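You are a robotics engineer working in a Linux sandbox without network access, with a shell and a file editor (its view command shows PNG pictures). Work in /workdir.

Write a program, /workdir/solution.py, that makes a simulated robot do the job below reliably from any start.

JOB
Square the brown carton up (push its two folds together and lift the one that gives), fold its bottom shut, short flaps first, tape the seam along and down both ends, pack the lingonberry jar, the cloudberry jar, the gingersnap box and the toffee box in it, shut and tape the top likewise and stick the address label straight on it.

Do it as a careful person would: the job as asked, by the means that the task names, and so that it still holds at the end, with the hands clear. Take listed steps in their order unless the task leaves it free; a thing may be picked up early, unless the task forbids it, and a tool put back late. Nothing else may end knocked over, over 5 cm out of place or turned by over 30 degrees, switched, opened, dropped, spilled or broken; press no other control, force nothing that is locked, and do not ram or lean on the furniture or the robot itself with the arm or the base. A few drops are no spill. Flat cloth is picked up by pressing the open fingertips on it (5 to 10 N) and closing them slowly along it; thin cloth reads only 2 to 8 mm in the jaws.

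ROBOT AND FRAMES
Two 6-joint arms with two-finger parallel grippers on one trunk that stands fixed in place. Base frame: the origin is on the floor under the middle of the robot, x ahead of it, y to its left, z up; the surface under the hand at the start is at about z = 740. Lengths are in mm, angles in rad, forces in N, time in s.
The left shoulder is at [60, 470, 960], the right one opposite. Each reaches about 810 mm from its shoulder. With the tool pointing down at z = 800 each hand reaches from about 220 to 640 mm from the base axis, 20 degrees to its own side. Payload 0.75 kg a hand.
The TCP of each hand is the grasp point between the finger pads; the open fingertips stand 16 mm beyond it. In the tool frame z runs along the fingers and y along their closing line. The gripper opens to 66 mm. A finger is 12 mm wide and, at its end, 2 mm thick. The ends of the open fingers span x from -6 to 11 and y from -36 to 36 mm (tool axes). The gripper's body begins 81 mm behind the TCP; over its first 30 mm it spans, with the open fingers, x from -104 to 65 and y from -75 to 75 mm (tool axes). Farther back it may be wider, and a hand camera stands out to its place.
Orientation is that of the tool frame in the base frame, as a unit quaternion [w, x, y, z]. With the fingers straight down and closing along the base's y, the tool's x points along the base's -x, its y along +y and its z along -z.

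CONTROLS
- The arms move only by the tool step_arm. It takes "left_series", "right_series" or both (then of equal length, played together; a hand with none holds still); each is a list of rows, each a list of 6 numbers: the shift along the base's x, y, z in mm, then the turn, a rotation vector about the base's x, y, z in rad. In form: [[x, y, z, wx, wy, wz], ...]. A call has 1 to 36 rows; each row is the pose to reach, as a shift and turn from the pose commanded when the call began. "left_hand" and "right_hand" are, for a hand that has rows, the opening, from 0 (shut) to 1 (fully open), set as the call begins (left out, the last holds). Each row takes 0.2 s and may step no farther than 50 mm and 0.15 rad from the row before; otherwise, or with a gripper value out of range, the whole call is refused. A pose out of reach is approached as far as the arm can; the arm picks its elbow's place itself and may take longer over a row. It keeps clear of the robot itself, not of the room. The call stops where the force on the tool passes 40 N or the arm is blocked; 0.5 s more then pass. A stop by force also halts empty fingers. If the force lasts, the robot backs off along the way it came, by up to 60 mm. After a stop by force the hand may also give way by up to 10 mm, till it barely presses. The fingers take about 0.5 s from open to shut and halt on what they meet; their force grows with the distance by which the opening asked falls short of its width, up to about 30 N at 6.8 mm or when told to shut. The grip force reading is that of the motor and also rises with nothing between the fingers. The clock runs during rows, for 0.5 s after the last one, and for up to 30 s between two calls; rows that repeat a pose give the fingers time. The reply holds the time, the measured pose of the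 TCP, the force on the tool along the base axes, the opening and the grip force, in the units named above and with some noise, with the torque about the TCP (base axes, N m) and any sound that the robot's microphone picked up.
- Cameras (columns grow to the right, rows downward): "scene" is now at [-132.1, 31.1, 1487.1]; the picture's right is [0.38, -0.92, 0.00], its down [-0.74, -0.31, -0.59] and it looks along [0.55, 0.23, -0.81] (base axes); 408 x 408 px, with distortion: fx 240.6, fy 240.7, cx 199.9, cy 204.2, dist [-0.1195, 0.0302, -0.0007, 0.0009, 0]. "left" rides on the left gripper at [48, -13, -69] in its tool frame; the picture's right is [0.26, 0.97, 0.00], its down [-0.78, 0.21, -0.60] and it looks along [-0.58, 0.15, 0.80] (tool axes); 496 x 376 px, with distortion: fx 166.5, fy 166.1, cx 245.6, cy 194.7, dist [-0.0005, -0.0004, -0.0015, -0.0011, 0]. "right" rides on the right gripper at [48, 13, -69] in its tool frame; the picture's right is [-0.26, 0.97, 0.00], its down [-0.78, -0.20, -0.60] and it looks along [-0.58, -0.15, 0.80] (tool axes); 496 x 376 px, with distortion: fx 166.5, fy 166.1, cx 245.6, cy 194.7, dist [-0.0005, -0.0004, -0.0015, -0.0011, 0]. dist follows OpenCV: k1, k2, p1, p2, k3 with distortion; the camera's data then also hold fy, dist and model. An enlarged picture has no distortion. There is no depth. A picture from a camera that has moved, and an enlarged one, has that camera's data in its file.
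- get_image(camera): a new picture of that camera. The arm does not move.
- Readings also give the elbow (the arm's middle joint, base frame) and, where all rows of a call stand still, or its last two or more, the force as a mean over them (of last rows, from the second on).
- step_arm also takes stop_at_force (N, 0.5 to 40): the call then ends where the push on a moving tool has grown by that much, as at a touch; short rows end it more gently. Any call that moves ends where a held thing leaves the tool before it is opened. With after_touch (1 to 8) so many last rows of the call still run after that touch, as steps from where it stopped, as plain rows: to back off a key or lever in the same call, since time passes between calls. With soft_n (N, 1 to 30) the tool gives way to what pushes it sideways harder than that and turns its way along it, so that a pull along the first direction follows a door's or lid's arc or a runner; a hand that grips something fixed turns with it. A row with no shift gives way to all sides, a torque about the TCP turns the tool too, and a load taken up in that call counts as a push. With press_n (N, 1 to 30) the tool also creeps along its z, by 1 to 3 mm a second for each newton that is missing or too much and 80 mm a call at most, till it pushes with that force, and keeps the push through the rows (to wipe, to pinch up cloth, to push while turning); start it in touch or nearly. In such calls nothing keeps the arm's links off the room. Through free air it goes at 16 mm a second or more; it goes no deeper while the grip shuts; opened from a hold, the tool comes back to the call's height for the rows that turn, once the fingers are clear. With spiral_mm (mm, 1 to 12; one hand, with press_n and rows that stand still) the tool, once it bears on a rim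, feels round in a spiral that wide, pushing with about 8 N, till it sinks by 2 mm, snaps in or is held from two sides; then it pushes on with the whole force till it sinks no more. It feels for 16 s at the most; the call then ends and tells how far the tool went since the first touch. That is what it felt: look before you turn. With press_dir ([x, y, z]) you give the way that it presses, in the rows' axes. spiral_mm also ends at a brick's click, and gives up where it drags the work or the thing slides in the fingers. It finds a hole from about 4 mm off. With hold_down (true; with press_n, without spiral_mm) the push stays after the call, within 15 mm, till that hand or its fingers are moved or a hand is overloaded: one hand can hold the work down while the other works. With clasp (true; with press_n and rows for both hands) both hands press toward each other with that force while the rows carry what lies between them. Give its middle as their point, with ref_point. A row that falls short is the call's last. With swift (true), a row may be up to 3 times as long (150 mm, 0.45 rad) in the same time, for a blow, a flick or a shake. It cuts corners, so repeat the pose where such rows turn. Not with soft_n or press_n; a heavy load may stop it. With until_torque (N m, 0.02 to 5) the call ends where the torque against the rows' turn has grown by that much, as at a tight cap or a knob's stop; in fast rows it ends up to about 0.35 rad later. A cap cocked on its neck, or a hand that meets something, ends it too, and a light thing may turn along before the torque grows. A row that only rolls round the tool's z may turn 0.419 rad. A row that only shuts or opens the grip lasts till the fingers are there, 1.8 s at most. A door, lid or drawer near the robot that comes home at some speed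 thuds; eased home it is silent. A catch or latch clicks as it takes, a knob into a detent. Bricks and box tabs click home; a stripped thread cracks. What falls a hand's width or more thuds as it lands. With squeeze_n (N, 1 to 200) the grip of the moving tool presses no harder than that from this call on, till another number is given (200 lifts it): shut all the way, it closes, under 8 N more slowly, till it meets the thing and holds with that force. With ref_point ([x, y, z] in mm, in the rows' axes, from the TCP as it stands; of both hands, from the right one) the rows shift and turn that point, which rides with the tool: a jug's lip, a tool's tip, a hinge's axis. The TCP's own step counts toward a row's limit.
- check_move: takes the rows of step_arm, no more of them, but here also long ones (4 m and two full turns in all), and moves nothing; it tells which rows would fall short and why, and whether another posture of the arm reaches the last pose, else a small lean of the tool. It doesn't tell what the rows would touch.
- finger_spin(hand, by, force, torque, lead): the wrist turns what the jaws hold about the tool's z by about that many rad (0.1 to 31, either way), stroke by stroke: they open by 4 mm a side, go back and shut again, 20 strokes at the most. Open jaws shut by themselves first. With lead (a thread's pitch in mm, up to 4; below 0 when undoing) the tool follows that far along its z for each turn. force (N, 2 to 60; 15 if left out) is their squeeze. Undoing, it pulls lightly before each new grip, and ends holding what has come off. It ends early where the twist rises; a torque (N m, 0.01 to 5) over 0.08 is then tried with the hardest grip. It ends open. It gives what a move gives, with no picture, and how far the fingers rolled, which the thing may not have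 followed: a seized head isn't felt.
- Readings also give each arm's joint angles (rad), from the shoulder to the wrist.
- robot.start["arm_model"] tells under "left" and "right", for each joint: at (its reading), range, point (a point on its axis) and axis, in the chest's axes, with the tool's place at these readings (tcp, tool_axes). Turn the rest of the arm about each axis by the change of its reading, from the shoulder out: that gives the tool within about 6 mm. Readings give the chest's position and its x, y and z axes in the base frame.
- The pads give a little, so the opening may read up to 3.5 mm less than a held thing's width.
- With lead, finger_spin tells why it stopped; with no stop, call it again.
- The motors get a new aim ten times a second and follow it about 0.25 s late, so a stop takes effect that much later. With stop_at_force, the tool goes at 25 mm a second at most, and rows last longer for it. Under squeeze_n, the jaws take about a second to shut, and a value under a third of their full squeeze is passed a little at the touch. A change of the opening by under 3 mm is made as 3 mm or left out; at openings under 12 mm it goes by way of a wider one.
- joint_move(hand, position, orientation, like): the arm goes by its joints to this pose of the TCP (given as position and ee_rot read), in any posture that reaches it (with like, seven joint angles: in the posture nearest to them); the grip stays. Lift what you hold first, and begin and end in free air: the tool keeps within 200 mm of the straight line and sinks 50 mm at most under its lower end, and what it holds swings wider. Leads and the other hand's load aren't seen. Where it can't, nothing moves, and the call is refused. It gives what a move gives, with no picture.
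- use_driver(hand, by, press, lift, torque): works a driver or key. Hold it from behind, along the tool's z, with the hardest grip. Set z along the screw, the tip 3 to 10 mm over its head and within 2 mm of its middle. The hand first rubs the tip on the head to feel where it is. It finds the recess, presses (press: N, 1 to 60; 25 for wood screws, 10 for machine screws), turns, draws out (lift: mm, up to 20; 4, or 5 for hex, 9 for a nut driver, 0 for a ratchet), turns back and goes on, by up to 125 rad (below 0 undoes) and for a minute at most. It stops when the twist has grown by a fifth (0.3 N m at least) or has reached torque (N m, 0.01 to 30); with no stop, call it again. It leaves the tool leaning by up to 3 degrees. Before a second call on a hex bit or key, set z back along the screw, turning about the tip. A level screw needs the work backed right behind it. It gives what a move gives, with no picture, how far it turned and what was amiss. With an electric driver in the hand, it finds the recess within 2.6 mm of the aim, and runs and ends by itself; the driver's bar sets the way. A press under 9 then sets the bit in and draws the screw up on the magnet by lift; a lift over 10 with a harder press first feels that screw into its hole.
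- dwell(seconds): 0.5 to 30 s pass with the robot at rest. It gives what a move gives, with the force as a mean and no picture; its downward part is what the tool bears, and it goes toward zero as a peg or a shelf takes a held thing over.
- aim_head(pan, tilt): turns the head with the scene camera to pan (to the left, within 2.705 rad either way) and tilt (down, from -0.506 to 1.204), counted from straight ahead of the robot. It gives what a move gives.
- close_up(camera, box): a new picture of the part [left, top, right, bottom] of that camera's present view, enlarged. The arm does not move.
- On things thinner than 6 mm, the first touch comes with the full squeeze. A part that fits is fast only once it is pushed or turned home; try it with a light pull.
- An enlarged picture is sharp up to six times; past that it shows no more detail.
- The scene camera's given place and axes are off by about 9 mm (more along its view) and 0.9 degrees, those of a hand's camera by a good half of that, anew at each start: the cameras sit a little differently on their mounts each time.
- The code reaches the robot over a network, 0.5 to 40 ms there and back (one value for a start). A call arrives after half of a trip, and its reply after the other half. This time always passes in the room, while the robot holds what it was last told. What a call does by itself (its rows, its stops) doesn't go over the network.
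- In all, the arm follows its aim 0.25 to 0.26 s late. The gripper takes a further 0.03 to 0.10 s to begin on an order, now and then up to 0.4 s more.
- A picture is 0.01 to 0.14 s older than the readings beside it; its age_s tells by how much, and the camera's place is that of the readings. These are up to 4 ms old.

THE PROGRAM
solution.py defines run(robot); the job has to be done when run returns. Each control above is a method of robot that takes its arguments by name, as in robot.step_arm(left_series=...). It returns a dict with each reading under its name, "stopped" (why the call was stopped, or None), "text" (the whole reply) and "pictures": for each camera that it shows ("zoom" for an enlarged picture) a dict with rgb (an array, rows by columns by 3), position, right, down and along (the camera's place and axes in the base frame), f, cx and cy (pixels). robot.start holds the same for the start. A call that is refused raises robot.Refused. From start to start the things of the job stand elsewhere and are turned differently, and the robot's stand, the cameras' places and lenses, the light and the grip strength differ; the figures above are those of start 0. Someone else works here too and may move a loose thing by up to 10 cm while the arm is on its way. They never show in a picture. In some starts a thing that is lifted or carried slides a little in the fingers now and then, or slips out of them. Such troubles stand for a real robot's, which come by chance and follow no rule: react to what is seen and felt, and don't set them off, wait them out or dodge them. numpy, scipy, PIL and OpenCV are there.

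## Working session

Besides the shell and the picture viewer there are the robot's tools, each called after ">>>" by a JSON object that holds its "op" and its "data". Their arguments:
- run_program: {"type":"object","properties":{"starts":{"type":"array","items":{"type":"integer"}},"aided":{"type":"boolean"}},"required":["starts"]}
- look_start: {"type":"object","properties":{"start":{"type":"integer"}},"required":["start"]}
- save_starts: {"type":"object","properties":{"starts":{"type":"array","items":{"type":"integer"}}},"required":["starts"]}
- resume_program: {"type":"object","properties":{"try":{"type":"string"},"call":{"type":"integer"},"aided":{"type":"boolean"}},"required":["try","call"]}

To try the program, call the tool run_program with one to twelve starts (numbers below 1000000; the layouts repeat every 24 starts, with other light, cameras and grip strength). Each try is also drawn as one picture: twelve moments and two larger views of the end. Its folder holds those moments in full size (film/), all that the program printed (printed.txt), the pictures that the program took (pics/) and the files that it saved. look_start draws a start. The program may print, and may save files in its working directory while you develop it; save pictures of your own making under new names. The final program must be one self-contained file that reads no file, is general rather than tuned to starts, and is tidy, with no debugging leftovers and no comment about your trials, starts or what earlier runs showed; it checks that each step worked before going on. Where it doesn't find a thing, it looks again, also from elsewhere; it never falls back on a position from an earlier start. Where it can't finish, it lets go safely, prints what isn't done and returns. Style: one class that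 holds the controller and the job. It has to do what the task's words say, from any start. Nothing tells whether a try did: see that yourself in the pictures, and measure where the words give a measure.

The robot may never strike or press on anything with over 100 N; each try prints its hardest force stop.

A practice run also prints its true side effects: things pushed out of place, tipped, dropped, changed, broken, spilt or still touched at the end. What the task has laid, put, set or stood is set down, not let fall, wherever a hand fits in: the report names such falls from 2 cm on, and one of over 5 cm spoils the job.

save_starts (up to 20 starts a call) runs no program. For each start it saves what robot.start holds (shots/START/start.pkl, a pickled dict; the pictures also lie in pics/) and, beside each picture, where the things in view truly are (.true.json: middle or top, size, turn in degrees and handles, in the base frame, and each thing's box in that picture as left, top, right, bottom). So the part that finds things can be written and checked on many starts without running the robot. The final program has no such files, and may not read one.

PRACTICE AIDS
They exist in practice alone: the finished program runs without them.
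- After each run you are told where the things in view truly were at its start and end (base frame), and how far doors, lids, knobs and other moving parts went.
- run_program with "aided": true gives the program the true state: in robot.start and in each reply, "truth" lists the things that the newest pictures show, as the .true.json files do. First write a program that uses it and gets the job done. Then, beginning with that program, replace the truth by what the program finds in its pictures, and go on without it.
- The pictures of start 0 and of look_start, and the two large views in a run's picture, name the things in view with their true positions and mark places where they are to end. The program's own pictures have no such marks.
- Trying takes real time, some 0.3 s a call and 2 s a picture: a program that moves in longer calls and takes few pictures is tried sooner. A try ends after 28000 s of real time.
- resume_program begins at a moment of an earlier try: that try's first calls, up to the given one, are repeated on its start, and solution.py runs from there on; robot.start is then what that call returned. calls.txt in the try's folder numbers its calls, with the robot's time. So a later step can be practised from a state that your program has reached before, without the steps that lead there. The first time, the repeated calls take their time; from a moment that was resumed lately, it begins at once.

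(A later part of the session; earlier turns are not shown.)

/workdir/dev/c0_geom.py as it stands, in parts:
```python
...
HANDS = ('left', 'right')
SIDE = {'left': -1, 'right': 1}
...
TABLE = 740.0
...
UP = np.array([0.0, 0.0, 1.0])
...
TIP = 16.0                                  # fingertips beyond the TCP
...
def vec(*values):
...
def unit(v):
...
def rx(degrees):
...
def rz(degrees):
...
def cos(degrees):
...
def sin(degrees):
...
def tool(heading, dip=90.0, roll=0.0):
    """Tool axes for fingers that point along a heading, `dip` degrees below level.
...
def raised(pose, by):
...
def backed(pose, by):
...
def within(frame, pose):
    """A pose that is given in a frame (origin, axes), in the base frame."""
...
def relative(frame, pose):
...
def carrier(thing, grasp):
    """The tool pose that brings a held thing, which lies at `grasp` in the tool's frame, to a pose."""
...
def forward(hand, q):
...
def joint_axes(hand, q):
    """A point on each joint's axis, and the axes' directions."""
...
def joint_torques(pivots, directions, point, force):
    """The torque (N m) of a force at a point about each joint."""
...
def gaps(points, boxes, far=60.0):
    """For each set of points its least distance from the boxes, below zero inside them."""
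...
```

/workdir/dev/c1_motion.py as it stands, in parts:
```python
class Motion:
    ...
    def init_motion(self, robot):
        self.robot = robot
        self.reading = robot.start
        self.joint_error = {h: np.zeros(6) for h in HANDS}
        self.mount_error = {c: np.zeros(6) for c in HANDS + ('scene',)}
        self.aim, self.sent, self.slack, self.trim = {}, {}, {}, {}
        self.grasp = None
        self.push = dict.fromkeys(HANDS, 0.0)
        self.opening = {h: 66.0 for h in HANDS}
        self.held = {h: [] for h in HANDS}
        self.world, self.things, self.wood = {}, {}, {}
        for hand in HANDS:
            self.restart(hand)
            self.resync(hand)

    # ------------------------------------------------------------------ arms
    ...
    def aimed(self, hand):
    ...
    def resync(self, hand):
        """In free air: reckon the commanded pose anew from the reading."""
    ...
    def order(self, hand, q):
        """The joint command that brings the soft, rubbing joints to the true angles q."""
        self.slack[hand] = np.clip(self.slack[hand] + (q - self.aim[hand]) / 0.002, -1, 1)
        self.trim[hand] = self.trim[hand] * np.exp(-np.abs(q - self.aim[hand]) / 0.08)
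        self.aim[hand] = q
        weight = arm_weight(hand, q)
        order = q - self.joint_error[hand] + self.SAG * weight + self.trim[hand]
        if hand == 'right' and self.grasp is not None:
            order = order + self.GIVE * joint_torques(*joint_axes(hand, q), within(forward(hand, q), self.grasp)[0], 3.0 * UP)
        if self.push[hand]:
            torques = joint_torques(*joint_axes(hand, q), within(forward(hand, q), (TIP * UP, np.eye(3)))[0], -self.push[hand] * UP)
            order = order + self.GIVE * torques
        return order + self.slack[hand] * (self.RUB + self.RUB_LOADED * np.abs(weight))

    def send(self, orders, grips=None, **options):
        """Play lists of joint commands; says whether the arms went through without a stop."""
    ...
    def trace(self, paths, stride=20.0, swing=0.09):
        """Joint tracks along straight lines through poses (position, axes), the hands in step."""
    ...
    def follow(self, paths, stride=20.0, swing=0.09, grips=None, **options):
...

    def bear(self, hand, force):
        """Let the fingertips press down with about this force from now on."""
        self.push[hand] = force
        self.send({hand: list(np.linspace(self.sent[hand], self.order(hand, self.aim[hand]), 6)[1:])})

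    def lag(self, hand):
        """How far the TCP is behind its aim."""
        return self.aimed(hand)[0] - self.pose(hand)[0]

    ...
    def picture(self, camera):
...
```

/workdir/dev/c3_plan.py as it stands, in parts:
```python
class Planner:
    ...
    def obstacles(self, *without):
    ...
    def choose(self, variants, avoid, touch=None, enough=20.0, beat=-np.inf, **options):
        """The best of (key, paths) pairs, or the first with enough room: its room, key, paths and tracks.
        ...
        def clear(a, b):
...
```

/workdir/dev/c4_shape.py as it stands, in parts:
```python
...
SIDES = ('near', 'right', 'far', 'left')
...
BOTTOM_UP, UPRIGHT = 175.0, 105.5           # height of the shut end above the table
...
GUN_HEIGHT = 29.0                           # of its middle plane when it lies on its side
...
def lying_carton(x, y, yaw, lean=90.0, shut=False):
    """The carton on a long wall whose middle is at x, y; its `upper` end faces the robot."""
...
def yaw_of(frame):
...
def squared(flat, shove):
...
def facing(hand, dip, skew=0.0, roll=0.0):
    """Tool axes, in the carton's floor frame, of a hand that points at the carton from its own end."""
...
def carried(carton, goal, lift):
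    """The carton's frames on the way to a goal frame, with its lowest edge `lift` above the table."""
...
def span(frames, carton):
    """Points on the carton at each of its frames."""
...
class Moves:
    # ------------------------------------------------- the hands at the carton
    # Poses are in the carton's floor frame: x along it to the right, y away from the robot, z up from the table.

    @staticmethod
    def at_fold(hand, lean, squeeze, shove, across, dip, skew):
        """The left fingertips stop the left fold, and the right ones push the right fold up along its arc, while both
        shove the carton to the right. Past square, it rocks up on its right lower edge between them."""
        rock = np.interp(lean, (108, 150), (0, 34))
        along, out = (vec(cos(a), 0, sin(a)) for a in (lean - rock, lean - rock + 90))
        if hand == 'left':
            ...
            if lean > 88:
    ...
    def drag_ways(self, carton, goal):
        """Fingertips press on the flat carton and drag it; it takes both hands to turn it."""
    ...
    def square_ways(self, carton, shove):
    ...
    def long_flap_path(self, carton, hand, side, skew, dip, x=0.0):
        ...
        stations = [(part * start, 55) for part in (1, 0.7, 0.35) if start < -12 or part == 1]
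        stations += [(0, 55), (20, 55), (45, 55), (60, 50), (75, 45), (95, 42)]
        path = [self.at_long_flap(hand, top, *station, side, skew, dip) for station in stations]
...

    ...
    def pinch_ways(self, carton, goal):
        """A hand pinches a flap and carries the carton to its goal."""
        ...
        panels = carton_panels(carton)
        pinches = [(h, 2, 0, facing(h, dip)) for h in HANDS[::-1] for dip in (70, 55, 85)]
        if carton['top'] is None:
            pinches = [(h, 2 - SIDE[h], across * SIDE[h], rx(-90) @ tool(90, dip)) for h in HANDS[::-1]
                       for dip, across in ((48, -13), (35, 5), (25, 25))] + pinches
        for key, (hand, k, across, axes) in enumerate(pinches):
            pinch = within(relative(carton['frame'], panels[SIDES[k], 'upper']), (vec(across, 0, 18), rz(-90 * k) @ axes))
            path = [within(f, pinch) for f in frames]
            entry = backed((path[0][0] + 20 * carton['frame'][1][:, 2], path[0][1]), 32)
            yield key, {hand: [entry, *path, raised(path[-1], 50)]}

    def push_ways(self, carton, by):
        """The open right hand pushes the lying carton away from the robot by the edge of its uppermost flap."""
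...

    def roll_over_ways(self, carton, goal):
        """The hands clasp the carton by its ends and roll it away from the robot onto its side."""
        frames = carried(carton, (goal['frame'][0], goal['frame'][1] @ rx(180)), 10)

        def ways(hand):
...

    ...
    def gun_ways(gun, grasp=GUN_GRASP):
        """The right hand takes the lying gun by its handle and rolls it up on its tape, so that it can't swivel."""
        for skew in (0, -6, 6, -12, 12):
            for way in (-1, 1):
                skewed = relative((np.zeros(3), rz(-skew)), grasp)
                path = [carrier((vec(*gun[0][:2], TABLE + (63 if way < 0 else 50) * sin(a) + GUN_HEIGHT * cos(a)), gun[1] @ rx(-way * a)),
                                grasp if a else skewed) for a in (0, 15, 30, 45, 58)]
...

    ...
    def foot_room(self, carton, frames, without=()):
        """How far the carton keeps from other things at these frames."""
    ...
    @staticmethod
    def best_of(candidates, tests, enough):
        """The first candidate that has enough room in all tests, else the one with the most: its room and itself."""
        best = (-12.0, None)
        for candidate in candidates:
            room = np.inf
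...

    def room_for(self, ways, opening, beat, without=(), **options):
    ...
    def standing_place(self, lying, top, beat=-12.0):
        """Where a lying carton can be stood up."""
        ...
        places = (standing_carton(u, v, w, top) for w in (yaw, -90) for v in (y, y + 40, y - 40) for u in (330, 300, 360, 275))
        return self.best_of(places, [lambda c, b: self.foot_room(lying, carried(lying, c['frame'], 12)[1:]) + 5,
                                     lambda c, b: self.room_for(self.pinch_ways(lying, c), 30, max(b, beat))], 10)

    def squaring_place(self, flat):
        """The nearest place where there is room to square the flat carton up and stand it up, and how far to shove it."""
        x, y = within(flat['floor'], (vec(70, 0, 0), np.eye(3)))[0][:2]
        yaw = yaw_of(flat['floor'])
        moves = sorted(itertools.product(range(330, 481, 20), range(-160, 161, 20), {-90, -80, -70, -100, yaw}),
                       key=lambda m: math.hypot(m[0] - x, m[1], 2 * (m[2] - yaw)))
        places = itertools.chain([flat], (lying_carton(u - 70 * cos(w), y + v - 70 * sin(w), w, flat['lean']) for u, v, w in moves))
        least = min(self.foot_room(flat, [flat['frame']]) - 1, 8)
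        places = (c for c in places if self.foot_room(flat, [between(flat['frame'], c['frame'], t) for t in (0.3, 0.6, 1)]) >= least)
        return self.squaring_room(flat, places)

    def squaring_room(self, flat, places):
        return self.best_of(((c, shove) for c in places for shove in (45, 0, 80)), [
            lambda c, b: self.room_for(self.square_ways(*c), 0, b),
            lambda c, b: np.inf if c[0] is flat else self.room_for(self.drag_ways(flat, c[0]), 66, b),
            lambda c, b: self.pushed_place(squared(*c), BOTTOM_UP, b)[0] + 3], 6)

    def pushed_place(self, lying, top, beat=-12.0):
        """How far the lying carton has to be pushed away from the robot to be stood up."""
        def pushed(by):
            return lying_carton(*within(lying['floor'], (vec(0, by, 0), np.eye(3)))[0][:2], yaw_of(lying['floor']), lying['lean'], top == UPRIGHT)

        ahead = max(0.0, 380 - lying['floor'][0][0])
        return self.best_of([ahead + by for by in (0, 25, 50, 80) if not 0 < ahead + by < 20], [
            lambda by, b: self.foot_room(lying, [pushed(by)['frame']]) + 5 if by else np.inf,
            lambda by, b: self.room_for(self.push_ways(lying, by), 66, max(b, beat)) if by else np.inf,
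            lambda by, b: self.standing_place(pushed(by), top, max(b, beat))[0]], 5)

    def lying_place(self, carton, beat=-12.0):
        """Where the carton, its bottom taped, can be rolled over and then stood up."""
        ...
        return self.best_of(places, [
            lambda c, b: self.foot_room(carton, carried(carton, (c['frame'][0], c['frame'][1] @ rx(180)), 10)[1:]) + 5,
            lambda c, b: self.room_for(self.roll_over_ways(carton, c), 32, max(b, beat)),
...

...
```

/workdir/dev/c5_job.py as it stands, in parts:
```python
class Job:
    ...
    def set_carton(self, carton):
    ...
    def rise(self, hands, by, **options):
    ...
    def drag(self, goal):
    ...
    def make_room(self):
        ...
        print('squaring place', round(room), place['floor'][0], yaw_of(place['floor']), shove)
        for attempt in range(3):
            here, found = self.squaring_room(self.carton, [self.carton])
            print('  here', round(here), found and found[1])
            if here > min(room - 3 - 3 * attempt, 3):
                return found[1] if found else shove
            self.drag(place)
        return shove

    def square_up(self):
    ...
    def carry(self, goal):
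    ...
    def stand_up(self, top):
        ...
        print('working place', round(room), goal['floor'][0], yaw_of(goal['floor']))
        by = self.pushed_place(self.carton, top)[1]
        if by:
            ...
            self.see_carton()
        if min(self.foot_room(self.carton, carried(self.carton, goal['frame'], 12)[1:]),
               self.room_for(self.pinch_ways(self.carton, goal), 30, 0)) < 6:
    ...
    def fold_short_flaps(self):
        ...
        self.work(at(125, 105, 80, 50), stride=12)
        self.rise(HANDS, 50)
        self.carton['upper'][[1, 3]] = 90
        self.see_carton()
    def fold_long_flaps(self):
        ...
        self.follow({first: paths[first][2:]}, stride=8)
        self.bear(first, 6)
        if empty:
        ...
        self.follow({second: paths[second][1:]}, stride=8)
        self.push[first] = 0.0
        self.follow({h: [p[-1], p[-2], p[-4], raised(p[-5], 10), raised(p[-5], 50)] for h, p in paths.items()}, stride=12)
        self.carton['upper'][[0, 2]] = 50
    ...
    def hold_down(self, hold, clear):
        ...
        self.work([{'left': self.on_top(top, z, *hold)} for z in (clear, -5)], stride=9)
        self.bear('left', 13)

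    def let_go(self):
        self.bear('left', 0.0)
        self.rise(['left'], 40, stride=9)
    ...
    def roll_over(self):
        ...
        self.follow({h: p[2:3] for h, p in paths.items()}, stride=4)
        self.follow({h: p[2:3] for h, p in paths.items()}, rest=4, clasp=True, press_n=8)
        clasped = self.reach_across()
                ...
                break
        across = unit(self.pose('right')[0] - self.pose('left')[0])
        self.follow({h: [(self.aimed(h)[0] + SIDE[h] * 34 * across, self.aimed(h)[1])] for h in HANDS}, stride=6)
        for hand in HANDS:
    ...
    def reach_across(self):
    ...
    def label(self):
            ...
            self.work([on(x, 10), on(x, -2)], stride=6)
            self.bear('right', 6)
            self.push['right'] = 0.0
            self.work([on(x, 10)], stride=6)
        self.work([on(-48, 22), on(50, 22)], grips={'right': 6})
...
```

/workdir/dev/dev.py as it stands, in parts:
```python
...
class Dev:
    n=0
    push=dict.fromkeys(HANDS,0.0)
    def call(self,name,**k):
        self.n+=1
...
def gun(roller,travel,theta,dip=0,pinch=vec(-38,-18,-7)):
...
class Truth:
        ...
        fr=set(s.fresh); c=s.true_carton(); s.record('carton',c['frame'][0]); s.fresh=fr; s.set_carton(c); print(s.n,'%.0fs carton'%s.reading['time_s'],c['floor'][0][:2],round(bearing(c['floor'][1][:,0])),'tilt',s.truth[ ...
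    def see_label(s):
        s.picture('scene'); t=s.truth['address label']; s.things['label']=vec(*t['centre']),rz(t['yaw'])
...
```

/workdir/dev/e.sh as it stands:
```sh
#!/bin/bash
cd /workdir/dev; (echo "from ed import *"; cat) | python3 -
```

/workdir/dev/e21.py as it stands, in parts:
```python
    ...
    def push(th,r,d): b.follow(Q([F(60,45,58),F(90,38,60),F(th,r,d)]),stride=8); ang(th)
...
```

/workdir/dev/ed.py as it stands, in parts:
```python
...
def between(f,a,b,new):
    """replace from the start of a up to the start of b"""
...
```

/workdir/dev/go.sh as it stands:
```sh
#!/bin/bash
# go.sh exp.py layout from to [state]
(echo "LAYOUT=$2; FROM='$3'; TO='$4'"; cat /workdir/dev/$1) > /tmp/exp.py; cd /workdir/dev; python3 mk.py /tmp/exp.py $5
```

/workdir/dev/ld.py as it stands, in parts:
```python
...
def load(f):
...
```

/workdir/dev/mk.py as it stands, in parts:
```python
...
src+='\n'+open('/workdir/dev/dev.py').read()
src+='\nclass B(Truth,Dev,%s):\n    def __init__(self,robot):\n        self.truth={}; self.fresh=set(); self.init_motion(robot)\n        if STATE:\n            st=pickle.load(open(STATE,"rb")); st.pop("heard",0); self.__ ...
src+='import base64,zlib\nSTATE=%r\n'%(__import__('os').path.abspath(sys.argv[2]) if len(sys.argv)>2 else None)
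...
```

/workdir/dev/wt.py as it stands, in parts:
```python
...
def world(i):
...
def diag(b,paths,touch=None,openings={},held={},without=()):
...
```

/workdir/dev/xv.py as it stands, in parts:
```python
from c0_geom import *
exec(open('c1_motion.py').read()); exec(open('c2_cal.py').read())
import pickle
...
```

View /workdir/pics/m.png

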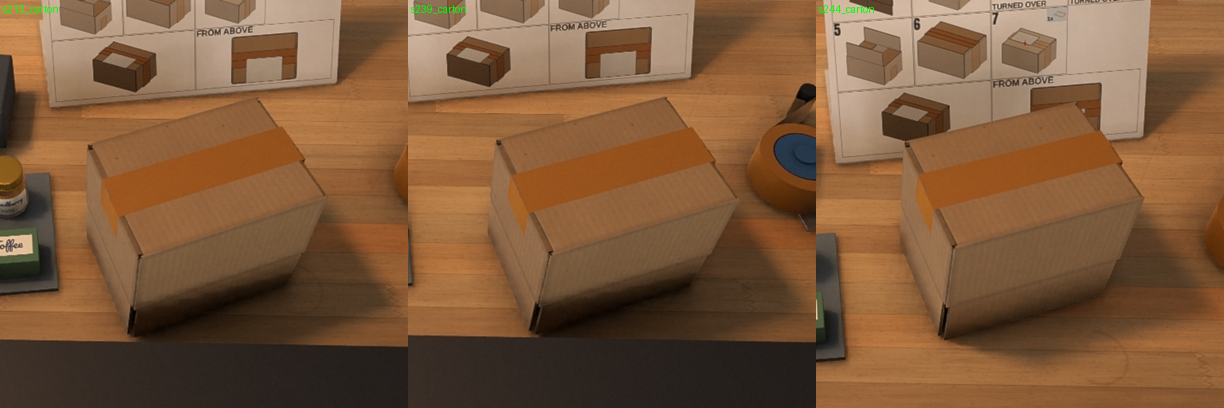

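```bash
cd /workdir/dev; grep -n "push\b\|push\[" *.py | grep -v "^q1\|^tt" | cut -c1-170; ./e.sh <<'EOF'
sub('c1_motion.py',"self.push = dict.fromkeys(HANDS, 0.0)","self.push = {}")
sub('c1_motion.py','''        if self.push[hand]:
            torques = joint_torques(*joint_axes(hand, q), within(forward(hand, q), (TIP * UP, np.eye(3)))[0], -self.push[hand] * UP)
            order = order + self.GIVE * torques
''','''        if hand in self.push:
            position, axes = forward(hand, q)
            order = order + self.GIVE * joint_torques(*joint_axes(hand, q), position + TIP * axes[:, 2], axes @ self.push[hand])
''')
between('c1_motion.py','    def bear(self','    def lag(self','''    def bear(self, forces):
        """Let the fingertips press with about these forces, which turn with the hands, from now on; None ends it."""
        for hand, force in forces.items():
            self.push.pop(hand, None)
            if force is not None:
                self.push[hand] = self.aimed(hand)[1].T @ force
        return self.send({h: list(np.linspace(self.sent[h], self.order(h, self.aim[h]), 6)[1:]) for h in forces})

''')
sub('dev.py',"    push=dict.fromkeys(HANDS,0.0)\n","")
sub('mk.py','st.pop("heard",0);','st.pop("heard",0); st["push"]={h:v for h,v in st.get("push",{}).items() if np.ndim(v)};')
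f='c5_job.py'
sub(f,"self.bear(first, 6)","self.bear({first: -14 * UP})")
sub(f,"        self.push[first] = 0.0\n","        self.bear({first: None})\n")
sub(f,"self.bear('left', 13)","self.bear({'left': -13 * UP})")
sub(f,"self.bear('left', 0.0)","self.bear({'left': None})")
sub(f,"            self.bear('right', 6)\n            self.push['right'] = 0.0\n","            self.bear({'right': -6 * UP})\n            self.push.clear()\n")
between(f,"        self.follow({h: p[2:3] for h, p in paths.items()}, rest=4","        across = unit(",'''        self.bear({h: -SIDE[h] * 11 * self.carton['floor'][1][:, 0] for h in HANDS})
        clasped = self.reach_across()
        for k in range(3, len(paths['left']) - 2):
            went = self.follow({h: p[k:k + 1] for h, p in paths.items()}, stride=8, swing=0.06); self.clasp_rep(k)
            if not went or self.reach_across() < clasped - 8:
                print('   clasp lost', k)
                break
        self.bear(dict.fromkeys(HANDS))
''')
sub(f,'''        for hand in HANDS:
            self.resync(hand)
        self.rise(HANDS, 50)
        self.set_carton(goal)''','''        self.rise(HANDS, 50)
        self.set_carton(goal)''')
sub(f,"SIDE[h] * 34 * across","SIDE[h] * 22 * across")
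between(f,"        by = self.pushed_place(","        if min(self.foot_room(self.carton, carried",'''        place = self.turning_place(self.carton, top)[1]
        if place is not self.carton:
            self.carry(place)
''')
between(f,"        for attempt in range(3):\n            here","        return shove\n",'''        for attempt in range(3):
            off = relative(self.carton['floor'], place['floor'])
            if np.linalg.norm(off[0]) < 12 + 6 * attempt and abs(yaw_of(off)) < 5 + 2 * attempt:
                break
            self.drag(place)
''')
f='c4_shape.py'
between(f,"    def push_ways(","    def roll_over_ways(","")
sub(f,"for dip, across in ((48, -13), (35, 5), (25, 25))] + pinches","for dip, across in ((80, -50), (65, -42), (48, -13), (35, 5), (25, 25))] + pinches")
sub(f,"frames = carried(carton, (goal['frame'][0], goal['frame'][1] @ rx(180)), 10)","frames = carried(carton, (goal['frame'][0], goal['frame'][1] @ rx(180)), 16)")
sub(f,"c['frame'][1] @ rx(180)), 10)","c['frame'][1] @ rx(180)), 16)")
sub(f,'''        for skew in (0, -6, 6, -12, 12):
            for way in (-1, 1):
''','''        for way in (-1, 1):
            for skew in (0, -6, 6, -12, 12):
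''')
between(f,"    def squaring_place(","    def lying_place(",'''    def squaring_place(self, flat):
        """Where there is room to square the flat carton up, best also to stand it up, and how far to shove it."""
        x, y = within(flat['floor'], (vec(70, 0, 0), np.eye(3)))[0][:2]
        yaw = yaw_of(flat['floor'])
        moves = sorted(itertools.product(range(310, 491, 20), range(-160, 161, 20), {-90, -80, -70, -100, yaw}),
                       key=lambda m: math.hypot(m[0] - 440, m[1], 2 * (m[2] - yaw), 2 * (m[2] + 80)))
        places = [lying_carton(u - 70 * cos(w), y + v - 70 * sin(w), w, flat['lean']) for u, v, w in moves]
        least = min(self.foot_room(flat, [flat['frame']]) - 1, 8)
        places = [flat] + [c for c in places if self.foot_room(flat, [between(flat['frame'], c['frame'], t) for t in (0.3, 0.6, 1)]) >= least]
        tests = [lambda c, b: self.room_for(self.square_ways(*c), 0, b),
                 lambda c, b: np.inf if c[0] is flat else self.room_for(self.drag_ways(flat, c[0]), 66, b),
                 lambda c, b: self.standing_place(squared(*c), BOTTOM_UP, b)[0]]
        best = self.best_of(((c, shove) for c in places if c['floor'][0][0] > 400 for shove in (45, 0, 80)), tests, 7, 2)
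        return best if best[1] else self.best_of(((c, shove) for c in places for shove in (45, 0, 80)), tests[:2], 7)

    def turning_place(self, lying, top):
        """Where the lying carton can be stood up: where it lies, or else where it can be carried."""
        y = lying['floor'][0][1]
        places = (lying_carton(u, y + v, w, lying['lean'], top == UPRIGHT)
                  for v in (0, 50, -50, 100, -100) for u in (450, 425, 480) for w in (-75, -90))
        return self.best_of(itertools.chain([lying], places), [
            lambda c, b: np.inf if c is lying else self.foot_room(lying, carried(lying, c['frame'], 12)[1:]) + 5,
            lambda c, b: np.inf if c is lying else self.room_for(self.pinch_ways(lying, c), 30, b),
            lambda c, b: self.standing_place(c, top, b)[0] + 3 * (c is lying)], 6)

''')
sub(f,"def best_of(candidates, tests, enough):","def best_of(candidates, tests, enough, least=-12.0):")
sub(f,"        best = (-12.0, None)\n        for candidate","        best = (least, None)\n        for candidate")
sub(f,"stations += [(0, 55), (20, 55), (45, 55), (60, 50), (75, 45), (95, 42)]","stations += [(0, 55), (20, 55), (45, 55), (60, 52), (75, 50), (95, 48)]")
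sub('dev.py',"    def see_label(s):",'''    def clasp_rep(s,k):
        s.picture('scene'); T=s.truth; c=T['carton']; print('   clasp',k,c['centre'],c['yaw'],c['tilt'],'%.0f'%s.reach_across(),s.lag('left'),s.lag('right'))
    def see_label(s):''')
EOF
cat wt.py q1.py
```

```text
c1_motion.py:14:        self.push = dict.fromkeys(HANDS, 0.0)
c1_motion.py:70:        if self.push[hand]:
c1_motion.py:71:            torques = joint_torques(*joint_axes(hand, q), within(forward(hand, q), (TIP * UP, np.eye(3)))[0], -self.push[hand] * UP)
c1_motion.py:164:        self.push[hand] = force
c4_shape.py:116:        """The left fingertips stop the left fold, and the right ones push the right fold up along its arc, while both
c5_job.py:163:            _, paths, starts = self.pick('push the carton', self.push_ways(self.carton, by), 66); print('  by', by)
c5_job.py:212:        self.push[first] = 0.0
c5_job.py:280:        """Press the roller on till the tape is heard to take; gives the depth of the push."""
c5_job.py:285:            push = (self.roller() - middle) @ normal - off
c5_job.py:286:            if 'rip' in self.heard() or push > 20:
c5_job.py:287:                print('   stick', off, round(push, 1), self.heard())
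c5_job.py:455:            self.push['right'] = 0.0
dev.py:6:    push=dict.fromkeys(HANDS,0.0)
e21.py:12:    def push(th,r,d): b.follow(Q([F(60,45,58),F(90,38,60),F(th,r,d)]),stride=8); ang(th)
e21.py:15:        push(120,32,60)
e21.py:18:    push(135,35,62); b.follow(Q([F(150,38,64)]),stride=4); ang(150); b.snap(W(0,0,170),450,'deep'); b.follow(Q([F(165,40,66)]),stride=4); ang(165); rel()
"""truth worlds for offline planning"""
import runpy,sys,json,pickle,glob,subprocess
import numpy as np
src=''.join(open(f).read() for f in sorted(glob.glob('/workdir/dev/c[0-9]*.py')))
import re
exec(compile(src,'src','exec'))
np.set_printoptions(precision=1, suppress=True, linewidth=170)
Off=type('Off',tuple(globals()[c] for c in re.findall(r'^class (\w+):',src,re.M)[::-1]),{})
LEAF={0:(175,116,318,117),1:(241,96,385,83),2:(185,92,325,71),3:(218,71,362,50),4:(215,94,357,80),5:(216,85,357,86),6:(218,64,358,80),7:(234,104,378,84),8:(233,55,372,90),9:(215,87,357,89),10:(210,107,348,81),11:(184,105,322,122),12:(172,100,307,128),13:(255,103,395,77),14:(176,52,318,75),15:(217,113,355,96),16:(253,88,394,98),17:(215,107,355,103),18:(162,81,302,63),19:(166,85,306,104),20:(230,78,370,80),21:(250,52,395,53),22:(235,82,376,101),23:(172,65,312,78)}
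def truth(i):
    th={}
    for c in('scene','left','right'):
        for t in json.load(open(f'/workdir/shots/{i}/pics/000_{c}.true.json'))['things']: th[t['name'].replace('brown carton ','').replace('brown ','')]=t
    f=glob.glob(f'/workdir/runs/*_start{96+i}/survey.pkl')
    if f: th.update(pickle.load(open(f[0],'rb'))['truth'])
    return th
def world(i):
    T=truth(i); b=Off(); b.world={}; b.things={}; b.wood={}; b.grasp=None; b.opening=dict.fromkeys(HANDS,66.); b.held={h:[] for h in HANDS}; b.T=T
    fr=lambda t:(vec(*t['centre']),rz(t['yaw']))
    b.set_thing('board',fr(T['preserve board']))
    for k in ITEMS: b.set_thing(k,fr(T[k]))
    l=T['address label']; b.set_thing('label',fr(l))
    c=T.get('carton') or {'centre':[T['inside top']['centre'][0]+45,T['inside top']['centre'][1],742],'yaw':T['inside top']['yaw']}; b.c0=c
    g=T.get('blue tape gun') or {'centre':[c['centre'][0]+25,c['centre'][1]-365,769],'yaw':5}; b.gun=fr(g); b.set_thing('gun',b.gun)
    if i in LEAF:
        u=LEAF[i]; p,q=vec(900-3*u[1],700-3*u[0],TABLE),vec(900-3*u[3],700-3*u[2],TABLE)
    else: p,q=vec(c['centre'][0]+235,c['centre'][1]+170,TABLE),vec(c['centre'][0]+235,c['centre'][1]-250,TABLE)
    b.world['leaflet']=placed(((p+q)/2,rz(bearing(q-p))@rx(-15)),[block((-215,0,0),(215,20,280))])
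    return b
def diag(b,paths,touch=None,openings={},held={},without=()):
    out=[]; tr={}
    for h,poses in subdivide(paths,30,.17).items():
        o=[inverse(h,*poses,bd) for bd in(1,-1)]; k=int(o[1][1].min()-4>o[0][1].min()); q,room=o[k]; tr[h]=q; j=room.argmin()
        s='%s%s room %.0f@%d/%d q%s'%(h[0],'+-'[k],room.min(),j,len(room),np.degrees(q[j]).round().astype(int))
        for n,bx in [('body',b.BODY),('table',[])]+[(n,v) for n,v in b.world.items() if n not in without]:
            c=b.clearance(h,q,bx,[] if touch is not None else None,openings.get(h),held.get(h))
            t=b.clearance(h,q,[],[] if touch is not None else None,openings.get(h),held.get(h))
            if c.min()<20 and (n=='table' or c.min()<t.min()): s+=' %s %.0f@%d'%(n[:6],c.min(),c.argmin())
        if touch: c=b.clearance(h,q,[],touch,openings.get(h),held.get(h)); s+=' touch %.0f@%d'%(c.min(),c.argmin())
        out.append(s)
    if len(tr)==2:
        c=[b.clearance('left',[tr['left'][k]],[],b.arm_boxes('right',tr['right'][k],openings.get('right'),held.get('right')),openings.get('left'),[])[0] for k in range(len(tr['left']))]
        out.append('arms %.0f@%d'%(min(c),np.argmin(c)))
    return ' | '.join(out)
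from wt import *
from multiprocessing import Pool
def f(i):
    b=world(i); r,c=b.working_place(BOTTOM_UP); r2,c2=b.working_place(UPRIGHT)
    return i,r,c,r2,c2
if __name__=='__main__':
    with Pool(2) as p: R=p.map(f,range(24))
    pickle.dump(R,open('wp.pkl','wb'))
    print(' | '.join('%d: %.0f %s %.0f; %.0f %s %.0f'%(i,r,c['floor'][0][:2].astype(int),yaw_of(c['floor']),r2,c2['floor'][0][:2].astype(int),yaw_of(c2['floor'])) for i,r,c,r2,c2 in R))
```

```bash
cd /workdir/dev; cat > q2.py <<'EOF'
from wt import *
import time
from multiprocessing import Pool
def f(i):
    b=world(i); t=time.process_time(); c=b.c0; flat=lying_carton(*c['centre'][:2],c['yaw'],2.0); b.set_carton(flat)
    r,found=b.squaring_place(flat); t1=time.process_time()-t
    if not found: return '%d none'%i
    p,shove=found; s='%d: (%d %d %d)->(%d %d %d) sh%d r%.0f %.0fs'%(i,*c['centre'][:2],c['yaw'],*p['floor'][0][:2],yaw_of(p['floor']),shove,r,t1)
    L=squared(p,shove+30); b.set_carton(L); r,q=b.turning_place(L,BOTTOM_UP)
    s+=' | turn r%.0f %s'%(r,'here' if q is L else q and '(%d %d %d) k%s'%(*q['floor'][0][:2],yaw_of(q['floor']),b.choose(b.pinch_ways(L,q),b.obstacles('carton'),[],20,openings=dict.fromkeys(HANDS,30))[1]))
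    g=b.choose(b.gun_ways(b.gun),b.obstacles('carton','gun'),[],5,openings={'right':45},bends={'right':1})
    return s+' | gun %.0f %s %.0fs'%(g[0],g[1],time.process_time()-t)
if __name__=='__main__':
    with Pool(2) as p: print('\n'.join(p.map(f,range(24),1)))
EOF
OMP_NUM_THREADS=1 python3 q2.py
```

```text
0: (310 -20 -90)->(377 18 -80) sh45 r12 4s | turn r9 here | gun 5 (0, 1) 4s
1: (383 -115 -77)->(434 -75 -77) sh45 r12 3s | turn r14 here | gun 21 (0, -1) 4s
2: (416 -94 -120)->(442 -105 -100) sh45 r8 2s | turn r12 here | gun 14 (12, -1) 2s
3: (407 -109 -109)->(466 -109 -70) sh45 r10 8s | turn r23 here | gun 15 (0, -1) 8s
4: (468 2 -96)->(410 2 -90) sh45 r8 3s | turn r11 here | gun 20 (0, 1) 3s
5: (440 -160 -99)->(440 -160 -99) sh45 r14 1s | turn r12 here | gun 18 (0, -1) 1s
6: (388 -152 -80)->(450 -150 -90) sh45 r8 4s | turn r12 here | gun 27 (0, -1) 4s
7: (352 -208 -103)->(350 -206 -90) sh45 r8 14s | turn r-5 (450 -281 -75) k0 | gun 27 (0, -1) 15s
8: (442 -133 -89)->(417 -134 -80) sh0 r12 2s | turn r16 here | gun 7 (6, -1) 2s
9: (360 -170 -90)->(437 -151 -80) sh45 r8 2s | turn r12 here | gun 23 (0, -1) 3s
10: (390 -224 -64)->(419 -204 -64) sh45 r8 2s | turn r25 here | gun 27 (0, -1) 2s
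11: (335 -137 -113)->(402 -152 -100) sh45 r4 33s | turn r5 here | gun 19 (6, -1) 34s
12: (307 -50 -79)->(417 30 -80) sh0 r7 8s | turn r-0 here | gun 9 (12, -1) 8s
13: (348 -205 -83)->(366 -208 -70) sh45 r3 15s | turn r9 (450 -279 -90) k0 | gun 27 (0, -1) 16s
14: (413 -78 -80)->(406 -81 -70) sh45 r8 2s | turn r9 (450 -151 -75) k0 | gun 10 (-6, 1) 2s
15: (337 -141 -82)->(410 -160 -90) sh0 r6 8s | turn r9 (450 -190 -75) k0 | gun 14 (12, -1) 8s
16: (347 -224 -119)->(383 -204 -119) sh80 r-2 73s | turn r-4 (450 -200 -90) k7 | gun 21 (0, -1) 74s
17: (320 -175 -73)->(437 -173 -80) sh45 r8 3s | turn r9 (450 -246 -90) k0 | gun 27 (0, -1) 4s
18: (403 -3 -100)->(430 -41 -90) sh45 r10 4s | turn r14 here | gun 23 (0, 1) 4s
19: (380 26 -79)->(417 6 -80) sh45 r10 1s | turn r17 here | gun 15 (12, -1) 1s
20: (438 -160 -75)->(446 -121 -70) sh45 r8 9s | turn r13 here | gun 12 (6, -1) 9s
21: (487 -205 -75)->(437 -183 -80) sh45 r8 6s | turn r9 (450 -257 -90) k0 | gun 27 (0, -1) 7s
22: (380 -128 -105)->(430 -125 -90) sh45 r8 1s | turn r14 here | gun 14 (6, -1) 1s
23: (467 -70 -73)->(417 -48 -80) sh45 r9 2s | turn r13 here | gun 7 (0, 1) 2s
```

```bash
cd /workdir/dev; python3 - <<'EOF'
import pickle
from c0_geom import *
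np.set_printoptions(precision=2, suppress=True, linewidth=170)
for e in pickle.load(open('../runs/081_start134/trace.pkl','rb')):
    if 148<=e['n']<=160 and e['name']!='get_image':
        a=e['right']; p,R=forward('right',a['q']); print(e['n'],e['name'],round(e['t'],1),p.round(),'up in tool',R[2],np.degrees(a['q']).round(),a['w'],a['T'])
EOF
python3 mont.py ../runs/081_start134 4 306 film | tail -1
```

```text
148 step_arm 264.5 [ 362. -448.  855.] up in tool [ 0.   -0.01 -1.  ] [   4.    3.  129.    1.   48. -156.] 45.2 [-0.09  0.22  0.03]
149 step_arm 265.6 [ 357. -441.  836.] up in tool [ 0.01 -0.01 -1.  ] [   5.    6.  131.    1.   43. -168.] 45.2 [ 0.02  0.27 -0.07]
150 step_arm 266.6 [ 357. -441.  801.] up in tool [ 0.01 -0.01 -1.  ] [   5.   11.  132.    1.   36. -169.] 45.2 [-0.04  0.26  0.05]
151 step_arm 267.9 [ 356. -440.  766.] up in tool [ 0.01 -0.01 -1.  ] [   5.   18.  133.    1.   29. -169.] 45.2 [-0.05  0.28  0.02]
152 step_arm 269.7 [ 355. -440.  766.] up in tool [ 0.01 -0.01 -1.  ] [   6.   18.  133.    1.   29. -169.] 23.0 [-0.01  0.05  0.02]
153 step_arm 274.0 [ 360. -433.  813.] up in tool [ 0.01  0.84 -0.55] [  34.   32.  117.  -45.   77. -114.] 21.8 [ 0.52 -0.19  0.13]
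154 step_arm 276.7 [ 357. -435.  942.] up in tool [-0.01  0.85 -0.53] [  34.   14.  115.  -44.   93. -130.] 21.8 [0.21 0.14 0.17]
155 step_arm 285.0 [ 541. -395. 1217.] up in tool [ 0.89 -0.44 -0.15] [ 14. -13. 106. -70.  14. -83.] 21.8 [-0.07  0.29 -0.21]
156 joint_move 286.3 [ 530. -329. 1127.] up in tool [ 0.18 -0.97 -0.19] [ 12.  -9. 118. -52. -13. -51.] 21.8 [-0.08  0.36 -0.16]
157 step_arm 294.0 [ 434. -383.  960.] up in tool [-0.69  0.72  0.  ] [  6.   9. 155. -15. -75.  50.] 21.8 [-0.33  0.42  0.03]
158 step_arm 295.2 [ 424. -394.  955.] up in tool [-0.58  0.81  0.01] [  5.  10. 158. -12. -78.  57.] 21.8 [-0.32  0.5  -0.05]
159 step_arm 299.5 [ 424. -395.  954.] up in tool [-0.58  0.82  0.01] [  5.  10. 158. -12. -78.  57.] 21.8 [-0.23  0.32 -0.07]
160 step_arm 301.9 [ 423. -395.  953.] up in tool [-0.58  0.82  0.  ] [  5.  10. 158. -12. -78.  57.] 21.8 [-0.25  0.28 -0.05]
(1224, 573) 12
```

```bash
cd /workdir/dev; ./e.sh <<'EOF'
f='c4_shape.py'
between(f,'''        for way in (-1, 1):
            for skew in (0, -6''','''    @staticmethod
    def item_grasp''','''        for skew, lean in ((0, 0), (6, 0), (-6, 0), (6, 6), (12, 6), (12, 12), (16, 16), (-12, 0)):
            path = [carrier((vec(*gun[0][:2], TABLE + 63 * sin(a) + GUN_HEIGHT * cos(a)), gun[1] @ rx(a)), grasp) for a in (0, 22, 34, 46, 58, 72)]
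            first = path[0][0] + 20 * sin(lean) * UP, gun[1] @ rx(lean) @ rz(skew) @ gun[1].T @ path[0][1]
            yield (skew, lean), {'right': [raised(first, 70), first, *path[1:-1], raised(path[-1], 130)]}

''')
sub(f,"rolls it up on its tape, so","rolls it up on its nose, so")
sub(f,'''                  for v in (0, 50, -50, 100, -100) for u in (450, 425, 480) for w in (-75, -90))''','''                  for v in (0, 50, -50, 100) for w in (-70, -45, -90, -25) for u in (450, 420, 385, 480))''')
EOF
OMP_NUM_THREADS=1 python3 q2.py | cut -d'|' -f2- | tr '\n' ';' | sed 's/;/\n/4;s/;/\n/4;s/;/\n/4;s/;/\n/4;s/;/\n/4'
```

```text
 turn r9 here | gun 8 (12, 12) 5s; turn r14 here | gun 21 (0, 0) 4s; turn r12 here | gun 23 (6, 6) 2s; turn r23 here | gun 15 (0, 0) 9s
 turn r11 here | gun 19 (12, 12) 4s
 turn r12 here | gun 18 (0, 0) 2s
 turn r12 here | gun 27 (0, 0) 4s
 turn r-5 (450 -281 -70) k0 | gun 27 (0, 0) 18s
 turn r16 here | gun 7 (6, 0) 2s; turn r12 here | gun 23 (0, 0) 3s; turn r25 here | gun 27 (0, 0) 2s; turn r5 here | gun 19 (6, 0) 37s; turn r-0 here | gun 23 (6, 6) 8s; turn r18 (480 -279 -70) k0 | gun 26 (0, 0) 16s; turn r9 (450 -151 -70) k0 | gun 19 (12, 6) 3s; turn r19 (420 -190 -45) k0 | gun 24 (6, 6) 9s; turn r-4 (450 -200 -90) k7 | gun -4 (0, 0) 80s; turn r9 (420 -246 -45) k0 | gun 22 (0, 0) 5s; turn r14 here | gun 27 (16, 16) 4s; turn r17 here | gun 26 (6, 6) 1s; turn r13 here | gun 12 (6, 0) 10s; turn r17 (480 -257 -70) k0 | gun 27 (0, 0) 8s; turn r14 here | gun 14 (6, 0) 1s; turn r13 here | gun 23 (12, 12) 3s;
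```

```bash
cd /workdir/dev; cat > q3.py <<'EOF'
from wt import *
b=world(16); print(b.gun[0],yaw_of(b.gun))
for k,p in list(b.gun_ways(b.gun))[:2]: print(k,diag(b,p,[],{'right':45},without=('gun',)))
for i,(x,y,w,sh) in ((12,(417,30,-80,30)),(7,(350,-206,-90,75)),(16,(383,-204,-119,110))):
    b=world(i); L=squared(lying_carton(x,y,w,2.),sh); b.set_carton(L); print(i,L['floor'][0],'foot',b.foot_room(L,[L['frame']]),{n:round(gaps(span([L['frame']],L),v)[0]) for n,v in b.world.items() if n!='carton'})
    r,c=b.standing_place(L,BOTTOM_UP,-40); print('  stand',r,c and c['floor'][0])
    for u,v,w in ((450,0,-70),(420,0,-45),(385,0,-25),(385,-50,-25),(420,50,-45)):
        c=lying_carton(u,L['floor'][0][1]+v,w); print('  ',u,v,w,'foot %.0f'%b.foot_room(L,carried(L,c['frame'],12)[1:]),'end %.0f'%b.foot_room(L,[c['frame']]),'carry %.0f'%b.room_for(b.pinch_ways(L,c),30,-60),'stand %.0f'%b.standing_place(c,BOTTOM_UP)[0])
EOF
OMP_NUM_THREADS=1 python3 q3.py; python3 top.py 7 12 16
```

```text
[ 370. -685.  769.] 8.0
(0, 0) r+ room -4@17/18 q[-54  44  77  33 124 119]
(6, 0) r+ room -4@17/18 q[-54  44  77  33 124 119]
12 [422.2   0.5 740. ] foot -8.283042618176344 {'board': 60, 'gingersnap box': 60, 'toffee box': 60, 'lingonberry jar': 60, 'cloudberry jar': 60, 'label': 60, 'gun': 60, 'leaflet': -8}
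  stand -2.7263777229924377 [330.    0.5 740. ]
   450 0 -70 foot -10 end -9 carry 40 stand -5
   420 0 -45 foot -10 end -9 carry 40 stand -2
   385 0 -25 foot -8 end 46 carry 40 stand 38
   385 -50 -25 foot -9 end 36 carry 34 stand 19
   420 50 -45 foot -10 end 0 carry 40 stand 8
7 [ 350. -281.  740.] foot 51.5 {'board': 60, 'gingersnap box': 60, 'toffee box': 60, 'lingonberry jar': 60, 'cloudberry jar': 60, 'label': 60, 'gun': 60, 'leaflet': 60}
  stand -12.0 None
   450 0 -70 foot 37 end 37 carry -5 stand 6
   420 0 -45 foot 49 end 49 carry -5 stand 16
   385 0 -25 foot 35 end 60 carry -5 stand 12
   385 -50 -25 foot 31 end 31 carry -5 stand 12
   420 50 -45 foot 43 end 43 carry -5 stand 20
16 [ 329.7 -300.2  740. ] foot -0.9896709114121052 {'board': 60, 'gingersnap box': 60, 'toffee box': 60, 'lingonberry jar': 60, 'cloudberry jar': 60, 'label': 60, 'gun': 60, 'leaflet': 60}
  stand -12.0 None
   450 0 -70 foot -1 end 19 carry -31 stand 6
   420 0 -45 foot -1 end 44 carry -37 stand 21
   385 0 -25 foot -1 end 60 carry -37 stand 28
   385 -50 -25 foot -1 end 60 carry -37 stand 22
   420 50 -45 foot -1 end 47 carry -37 stand 12
```

View /workdir/pics/m.png

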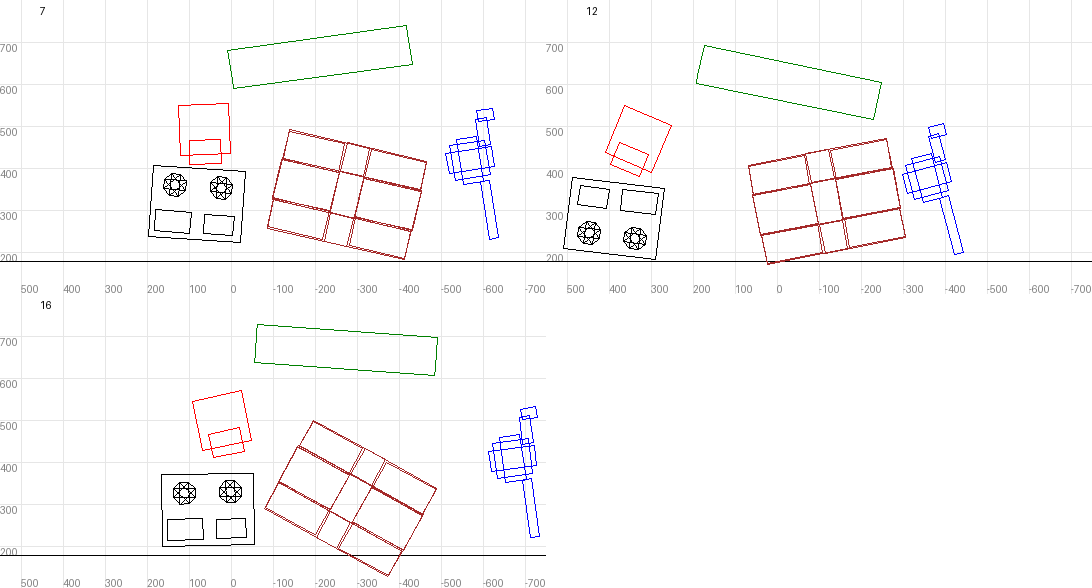

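```bash
cd /workdir/dev; ./e.sh <<'EOF'
f='c4_shape.py'
between(f,"        pinches = [(h, 2, 0, facing","            path = [within(f, pinch)",'''        pinches = [(h, 2, 'upper', 0, facing(h, dip)) for h in HANDS[::-1] for dip in (70, 55, 85)]
        if goal['top'] is None:
            pinches = [(h, k, part, 50 * (k - 2), rx(-90) @ tool(heading, dip)) for h in HANDS[::-1] for k in (2 - SIDE[h], 2 + SIDE[h])
                       for part in ('upper', 'lower') if not carton[part][k] > 30 for dip in (85, 68) for heading in (90, -90)]
        elif carton['top'] is None:
            pinches += [(h, 2 - SIDE[h], 'upper', across * SIDE[h], rx(-90) @ tool(90, dip)) for h in HANDS[::-1]
                        for dip, across in ((48, -13), (35, 5), (25, 25))]
        for key, (hand, k, part, across, axes) in enumerate(pinches):
            pinch = within(relative(carton['frame'], panels[SIDES[k], part]), (vec(across, 0, 18 if part == 'upper' else -18), rz(-90 * k) @ axes))
''')
sub(f,"entry = backed((path[0][0] + 20 * carton['frame'][1][:, 2], path[0][1]), 32)","entry = backed((path[0][0] + 20 * carton['frame'][1][:, 2] * (goal['top'] is not None), path[0][1]), 36)")
sub(f,"in (0, 22, 34, 46, 58, 72)]","in (0, 22, 34, 46, 58, 66)]")
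sub(f,'''                  for v in (0, 50, -50, 100) for w in (-70, -45, -90, -25) for u in (450, 420, 385, 480))''','''                  for v in (0, 50, -50, 100) for w in (-45, -25, -70) for u in (400, 430, 370, 460))''')
sub(f,'''np.inf if c is lying else self.foot_room(lying, carried(lying, c['frame'], 12)[1:]) + 5,''','''np.inf if c is lying else self.carrying_room(lying, c),''')
sub(f,'''self.standing_place(c, top, b)[0] + 3 * (c is lying)], 6)''','''self.standing_place(c, top, b)[0] + 6 * (c is lying)], 11)''')
sub(f,'''[lambda c, b: self.foot_room(lying, carried(lying, c['frame'], 12)[1:]) + 5,
                                     lambda''','''[lambda c, b: self.carrying_room(lying, c),
                                     lambda''')
sub(f,'''    @staticmethod
    def best_of(''','''    def carrying_room(self, carton, goal):
        """The room on the way to a goal; the carton needn't keep farther from anything than it is now."""
        frames = carried(carton, goal['frame'], 12)
        return min(self.foot_room(carton, frames[1:]) + max(5, 15 - self.foot_room(carton, frames[:1])), self.foot_room(goal, frames[-1:]) + 5)

    @staticmethod
    def best_of(''')
sub(f,'''                 lambda c, b: self.standing_place(squared(*c), BOTTOM_UP, b)[0]]
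''','''                 lambda c, b: self.foot_room(squared(*c), [squared(*c)['frame']]) - 5,
                 lambda c, b: self.standing_place(squared(*c), BOTTOM_UP, b)[0]]
''')
sub(f,"tests, 7, 2)","tests, 7, 4)")
sub(f,"tests[:2], 7)","tests[:3], 7)")
sub('c5_job.py',"min(self.foot_room(self.carton, carried(self.carton, goal['frame'], 12)[1:]),","min(self.carrying_room(self.carton, goal),")
EOF
OMP_NUM_THREADS=1 python3 q2.py | sed 's/| gun/g/;s/turn //' 
```

```text
0: (310 -20 -90)->(377 18 -80) sh45 r12 5s | r13 (370 -54 -45) k0 g 8 (12, 12) 5s
1: (383 -115 -77)->(434 -75 -77) sh45 r12 4s | r17 here g 21 (0, 0) 4s
2: (416 -94 -120)->(477 -85 -80) sh80 r13 20s | r23 here g 23 (6, 6) 20s
3: (407 -109 -109)->(466 -109 -70) sh45 r10 9s | r25 here g 15 (0, 0) 9s
4: (468 2 -96)->(457 1 -80) sh45 r9 9s | r31 here g 19 (12, 12) 9s
5: (440 -160 -99)->(430 -159 -90) sh45 r10 3s | r19 (400 -234 -45) k0 g 18 (0, 0) 3s
6: (388 -152 -80)->(450 -150 -90) sh45 r8 5s | r15 here g 27 (0, 0) 5s
7: (352 -208 -103)->(350 -206 -90) sh45 r8 16s | r15 (400 -281 -45) k12 g 27 (0, 0) 17s
8: (442 -133 -89)->(417 -134 -80) sh0 r14 2s | r18 here g 7 (6, 0) 2s
9: (360 -170 -90)->(437 -151 -80) sh80 r9 3s | r17 (400 -259 -45) k6 g 23 (0, 0) 3s
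10: (390 -224 -64)->(419 -204 -64) sh45 r7 8s | r26 here g 27 (0, 0) 8s
11: (335 -137 -113)->(397 -137 -113) sh45 r8 55s | r10 (370 -206 -25) k14 g 19 (6, 0) 56s
12: (307 -50 -79)->(422 30 -100) sh45 r9 11s | r13 here g 23 (6, 6) 12s
13: (348 -205 -83)->(366 -208 -70) sh45 r3 16s | r15 (400 -279 -45) k0 g 27 (0, 0) 16s
14: (413 -78 -80)->(406 -81 -70) sh0 r8 3s | r14 here g 19 (12, 6) 3s
15: (337 -141 -82)->(370 -160 -90) sh45 r13 20s | r19 (400 -235 -45) k6 g 24 (6, 6) 20s
16: (347 -224 -119)->(383 -204 -119) sh80 r-2 82s | r13 (400 -300 -45) k4 g 6 (0, 0) 83s
17: (320 -175 -73)->(437 -173 -80) sh0 r9 4s | r18 (400 -202 -45) k0 g 27 (0, 0) 4s
18: (403 -3 -100)->(430 -41 -90) sh45 r10 5s | r17 here g 27 (16, 16) 5s
19: (380 26 -79)->(417 6 -80) sh45 r10 2s | r23 here g 26 (6, 6) 2s
20: (438 -160 -75)->(446 -121 -70) sh45 r8 10s | r15 here g 12 (6, 0) 11s
21: (487 -205 -75)->(437 -183 -80) sh0 r9 6s | r20 (400 -213 -45) k0 g 27 (0, 0) 7s
22: (380 -128 -105)->(430 -125 -90) sh45 r8 1s | r17 here g 14 (6, 0) 1s
23: (467 -70 -73)->(417 -48 -80) sh45 r9 3s | r24 here g 23 (12, 12) 3s
```

```bash
cd /workdir/dev; ./go.sh f1.py 8 cal label; time python3 mock.py 8 | tail -20
```

```text
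 mock ok, 922 s
real	1m34.828s
user	1m32.936s
sys	0m0.148s
```

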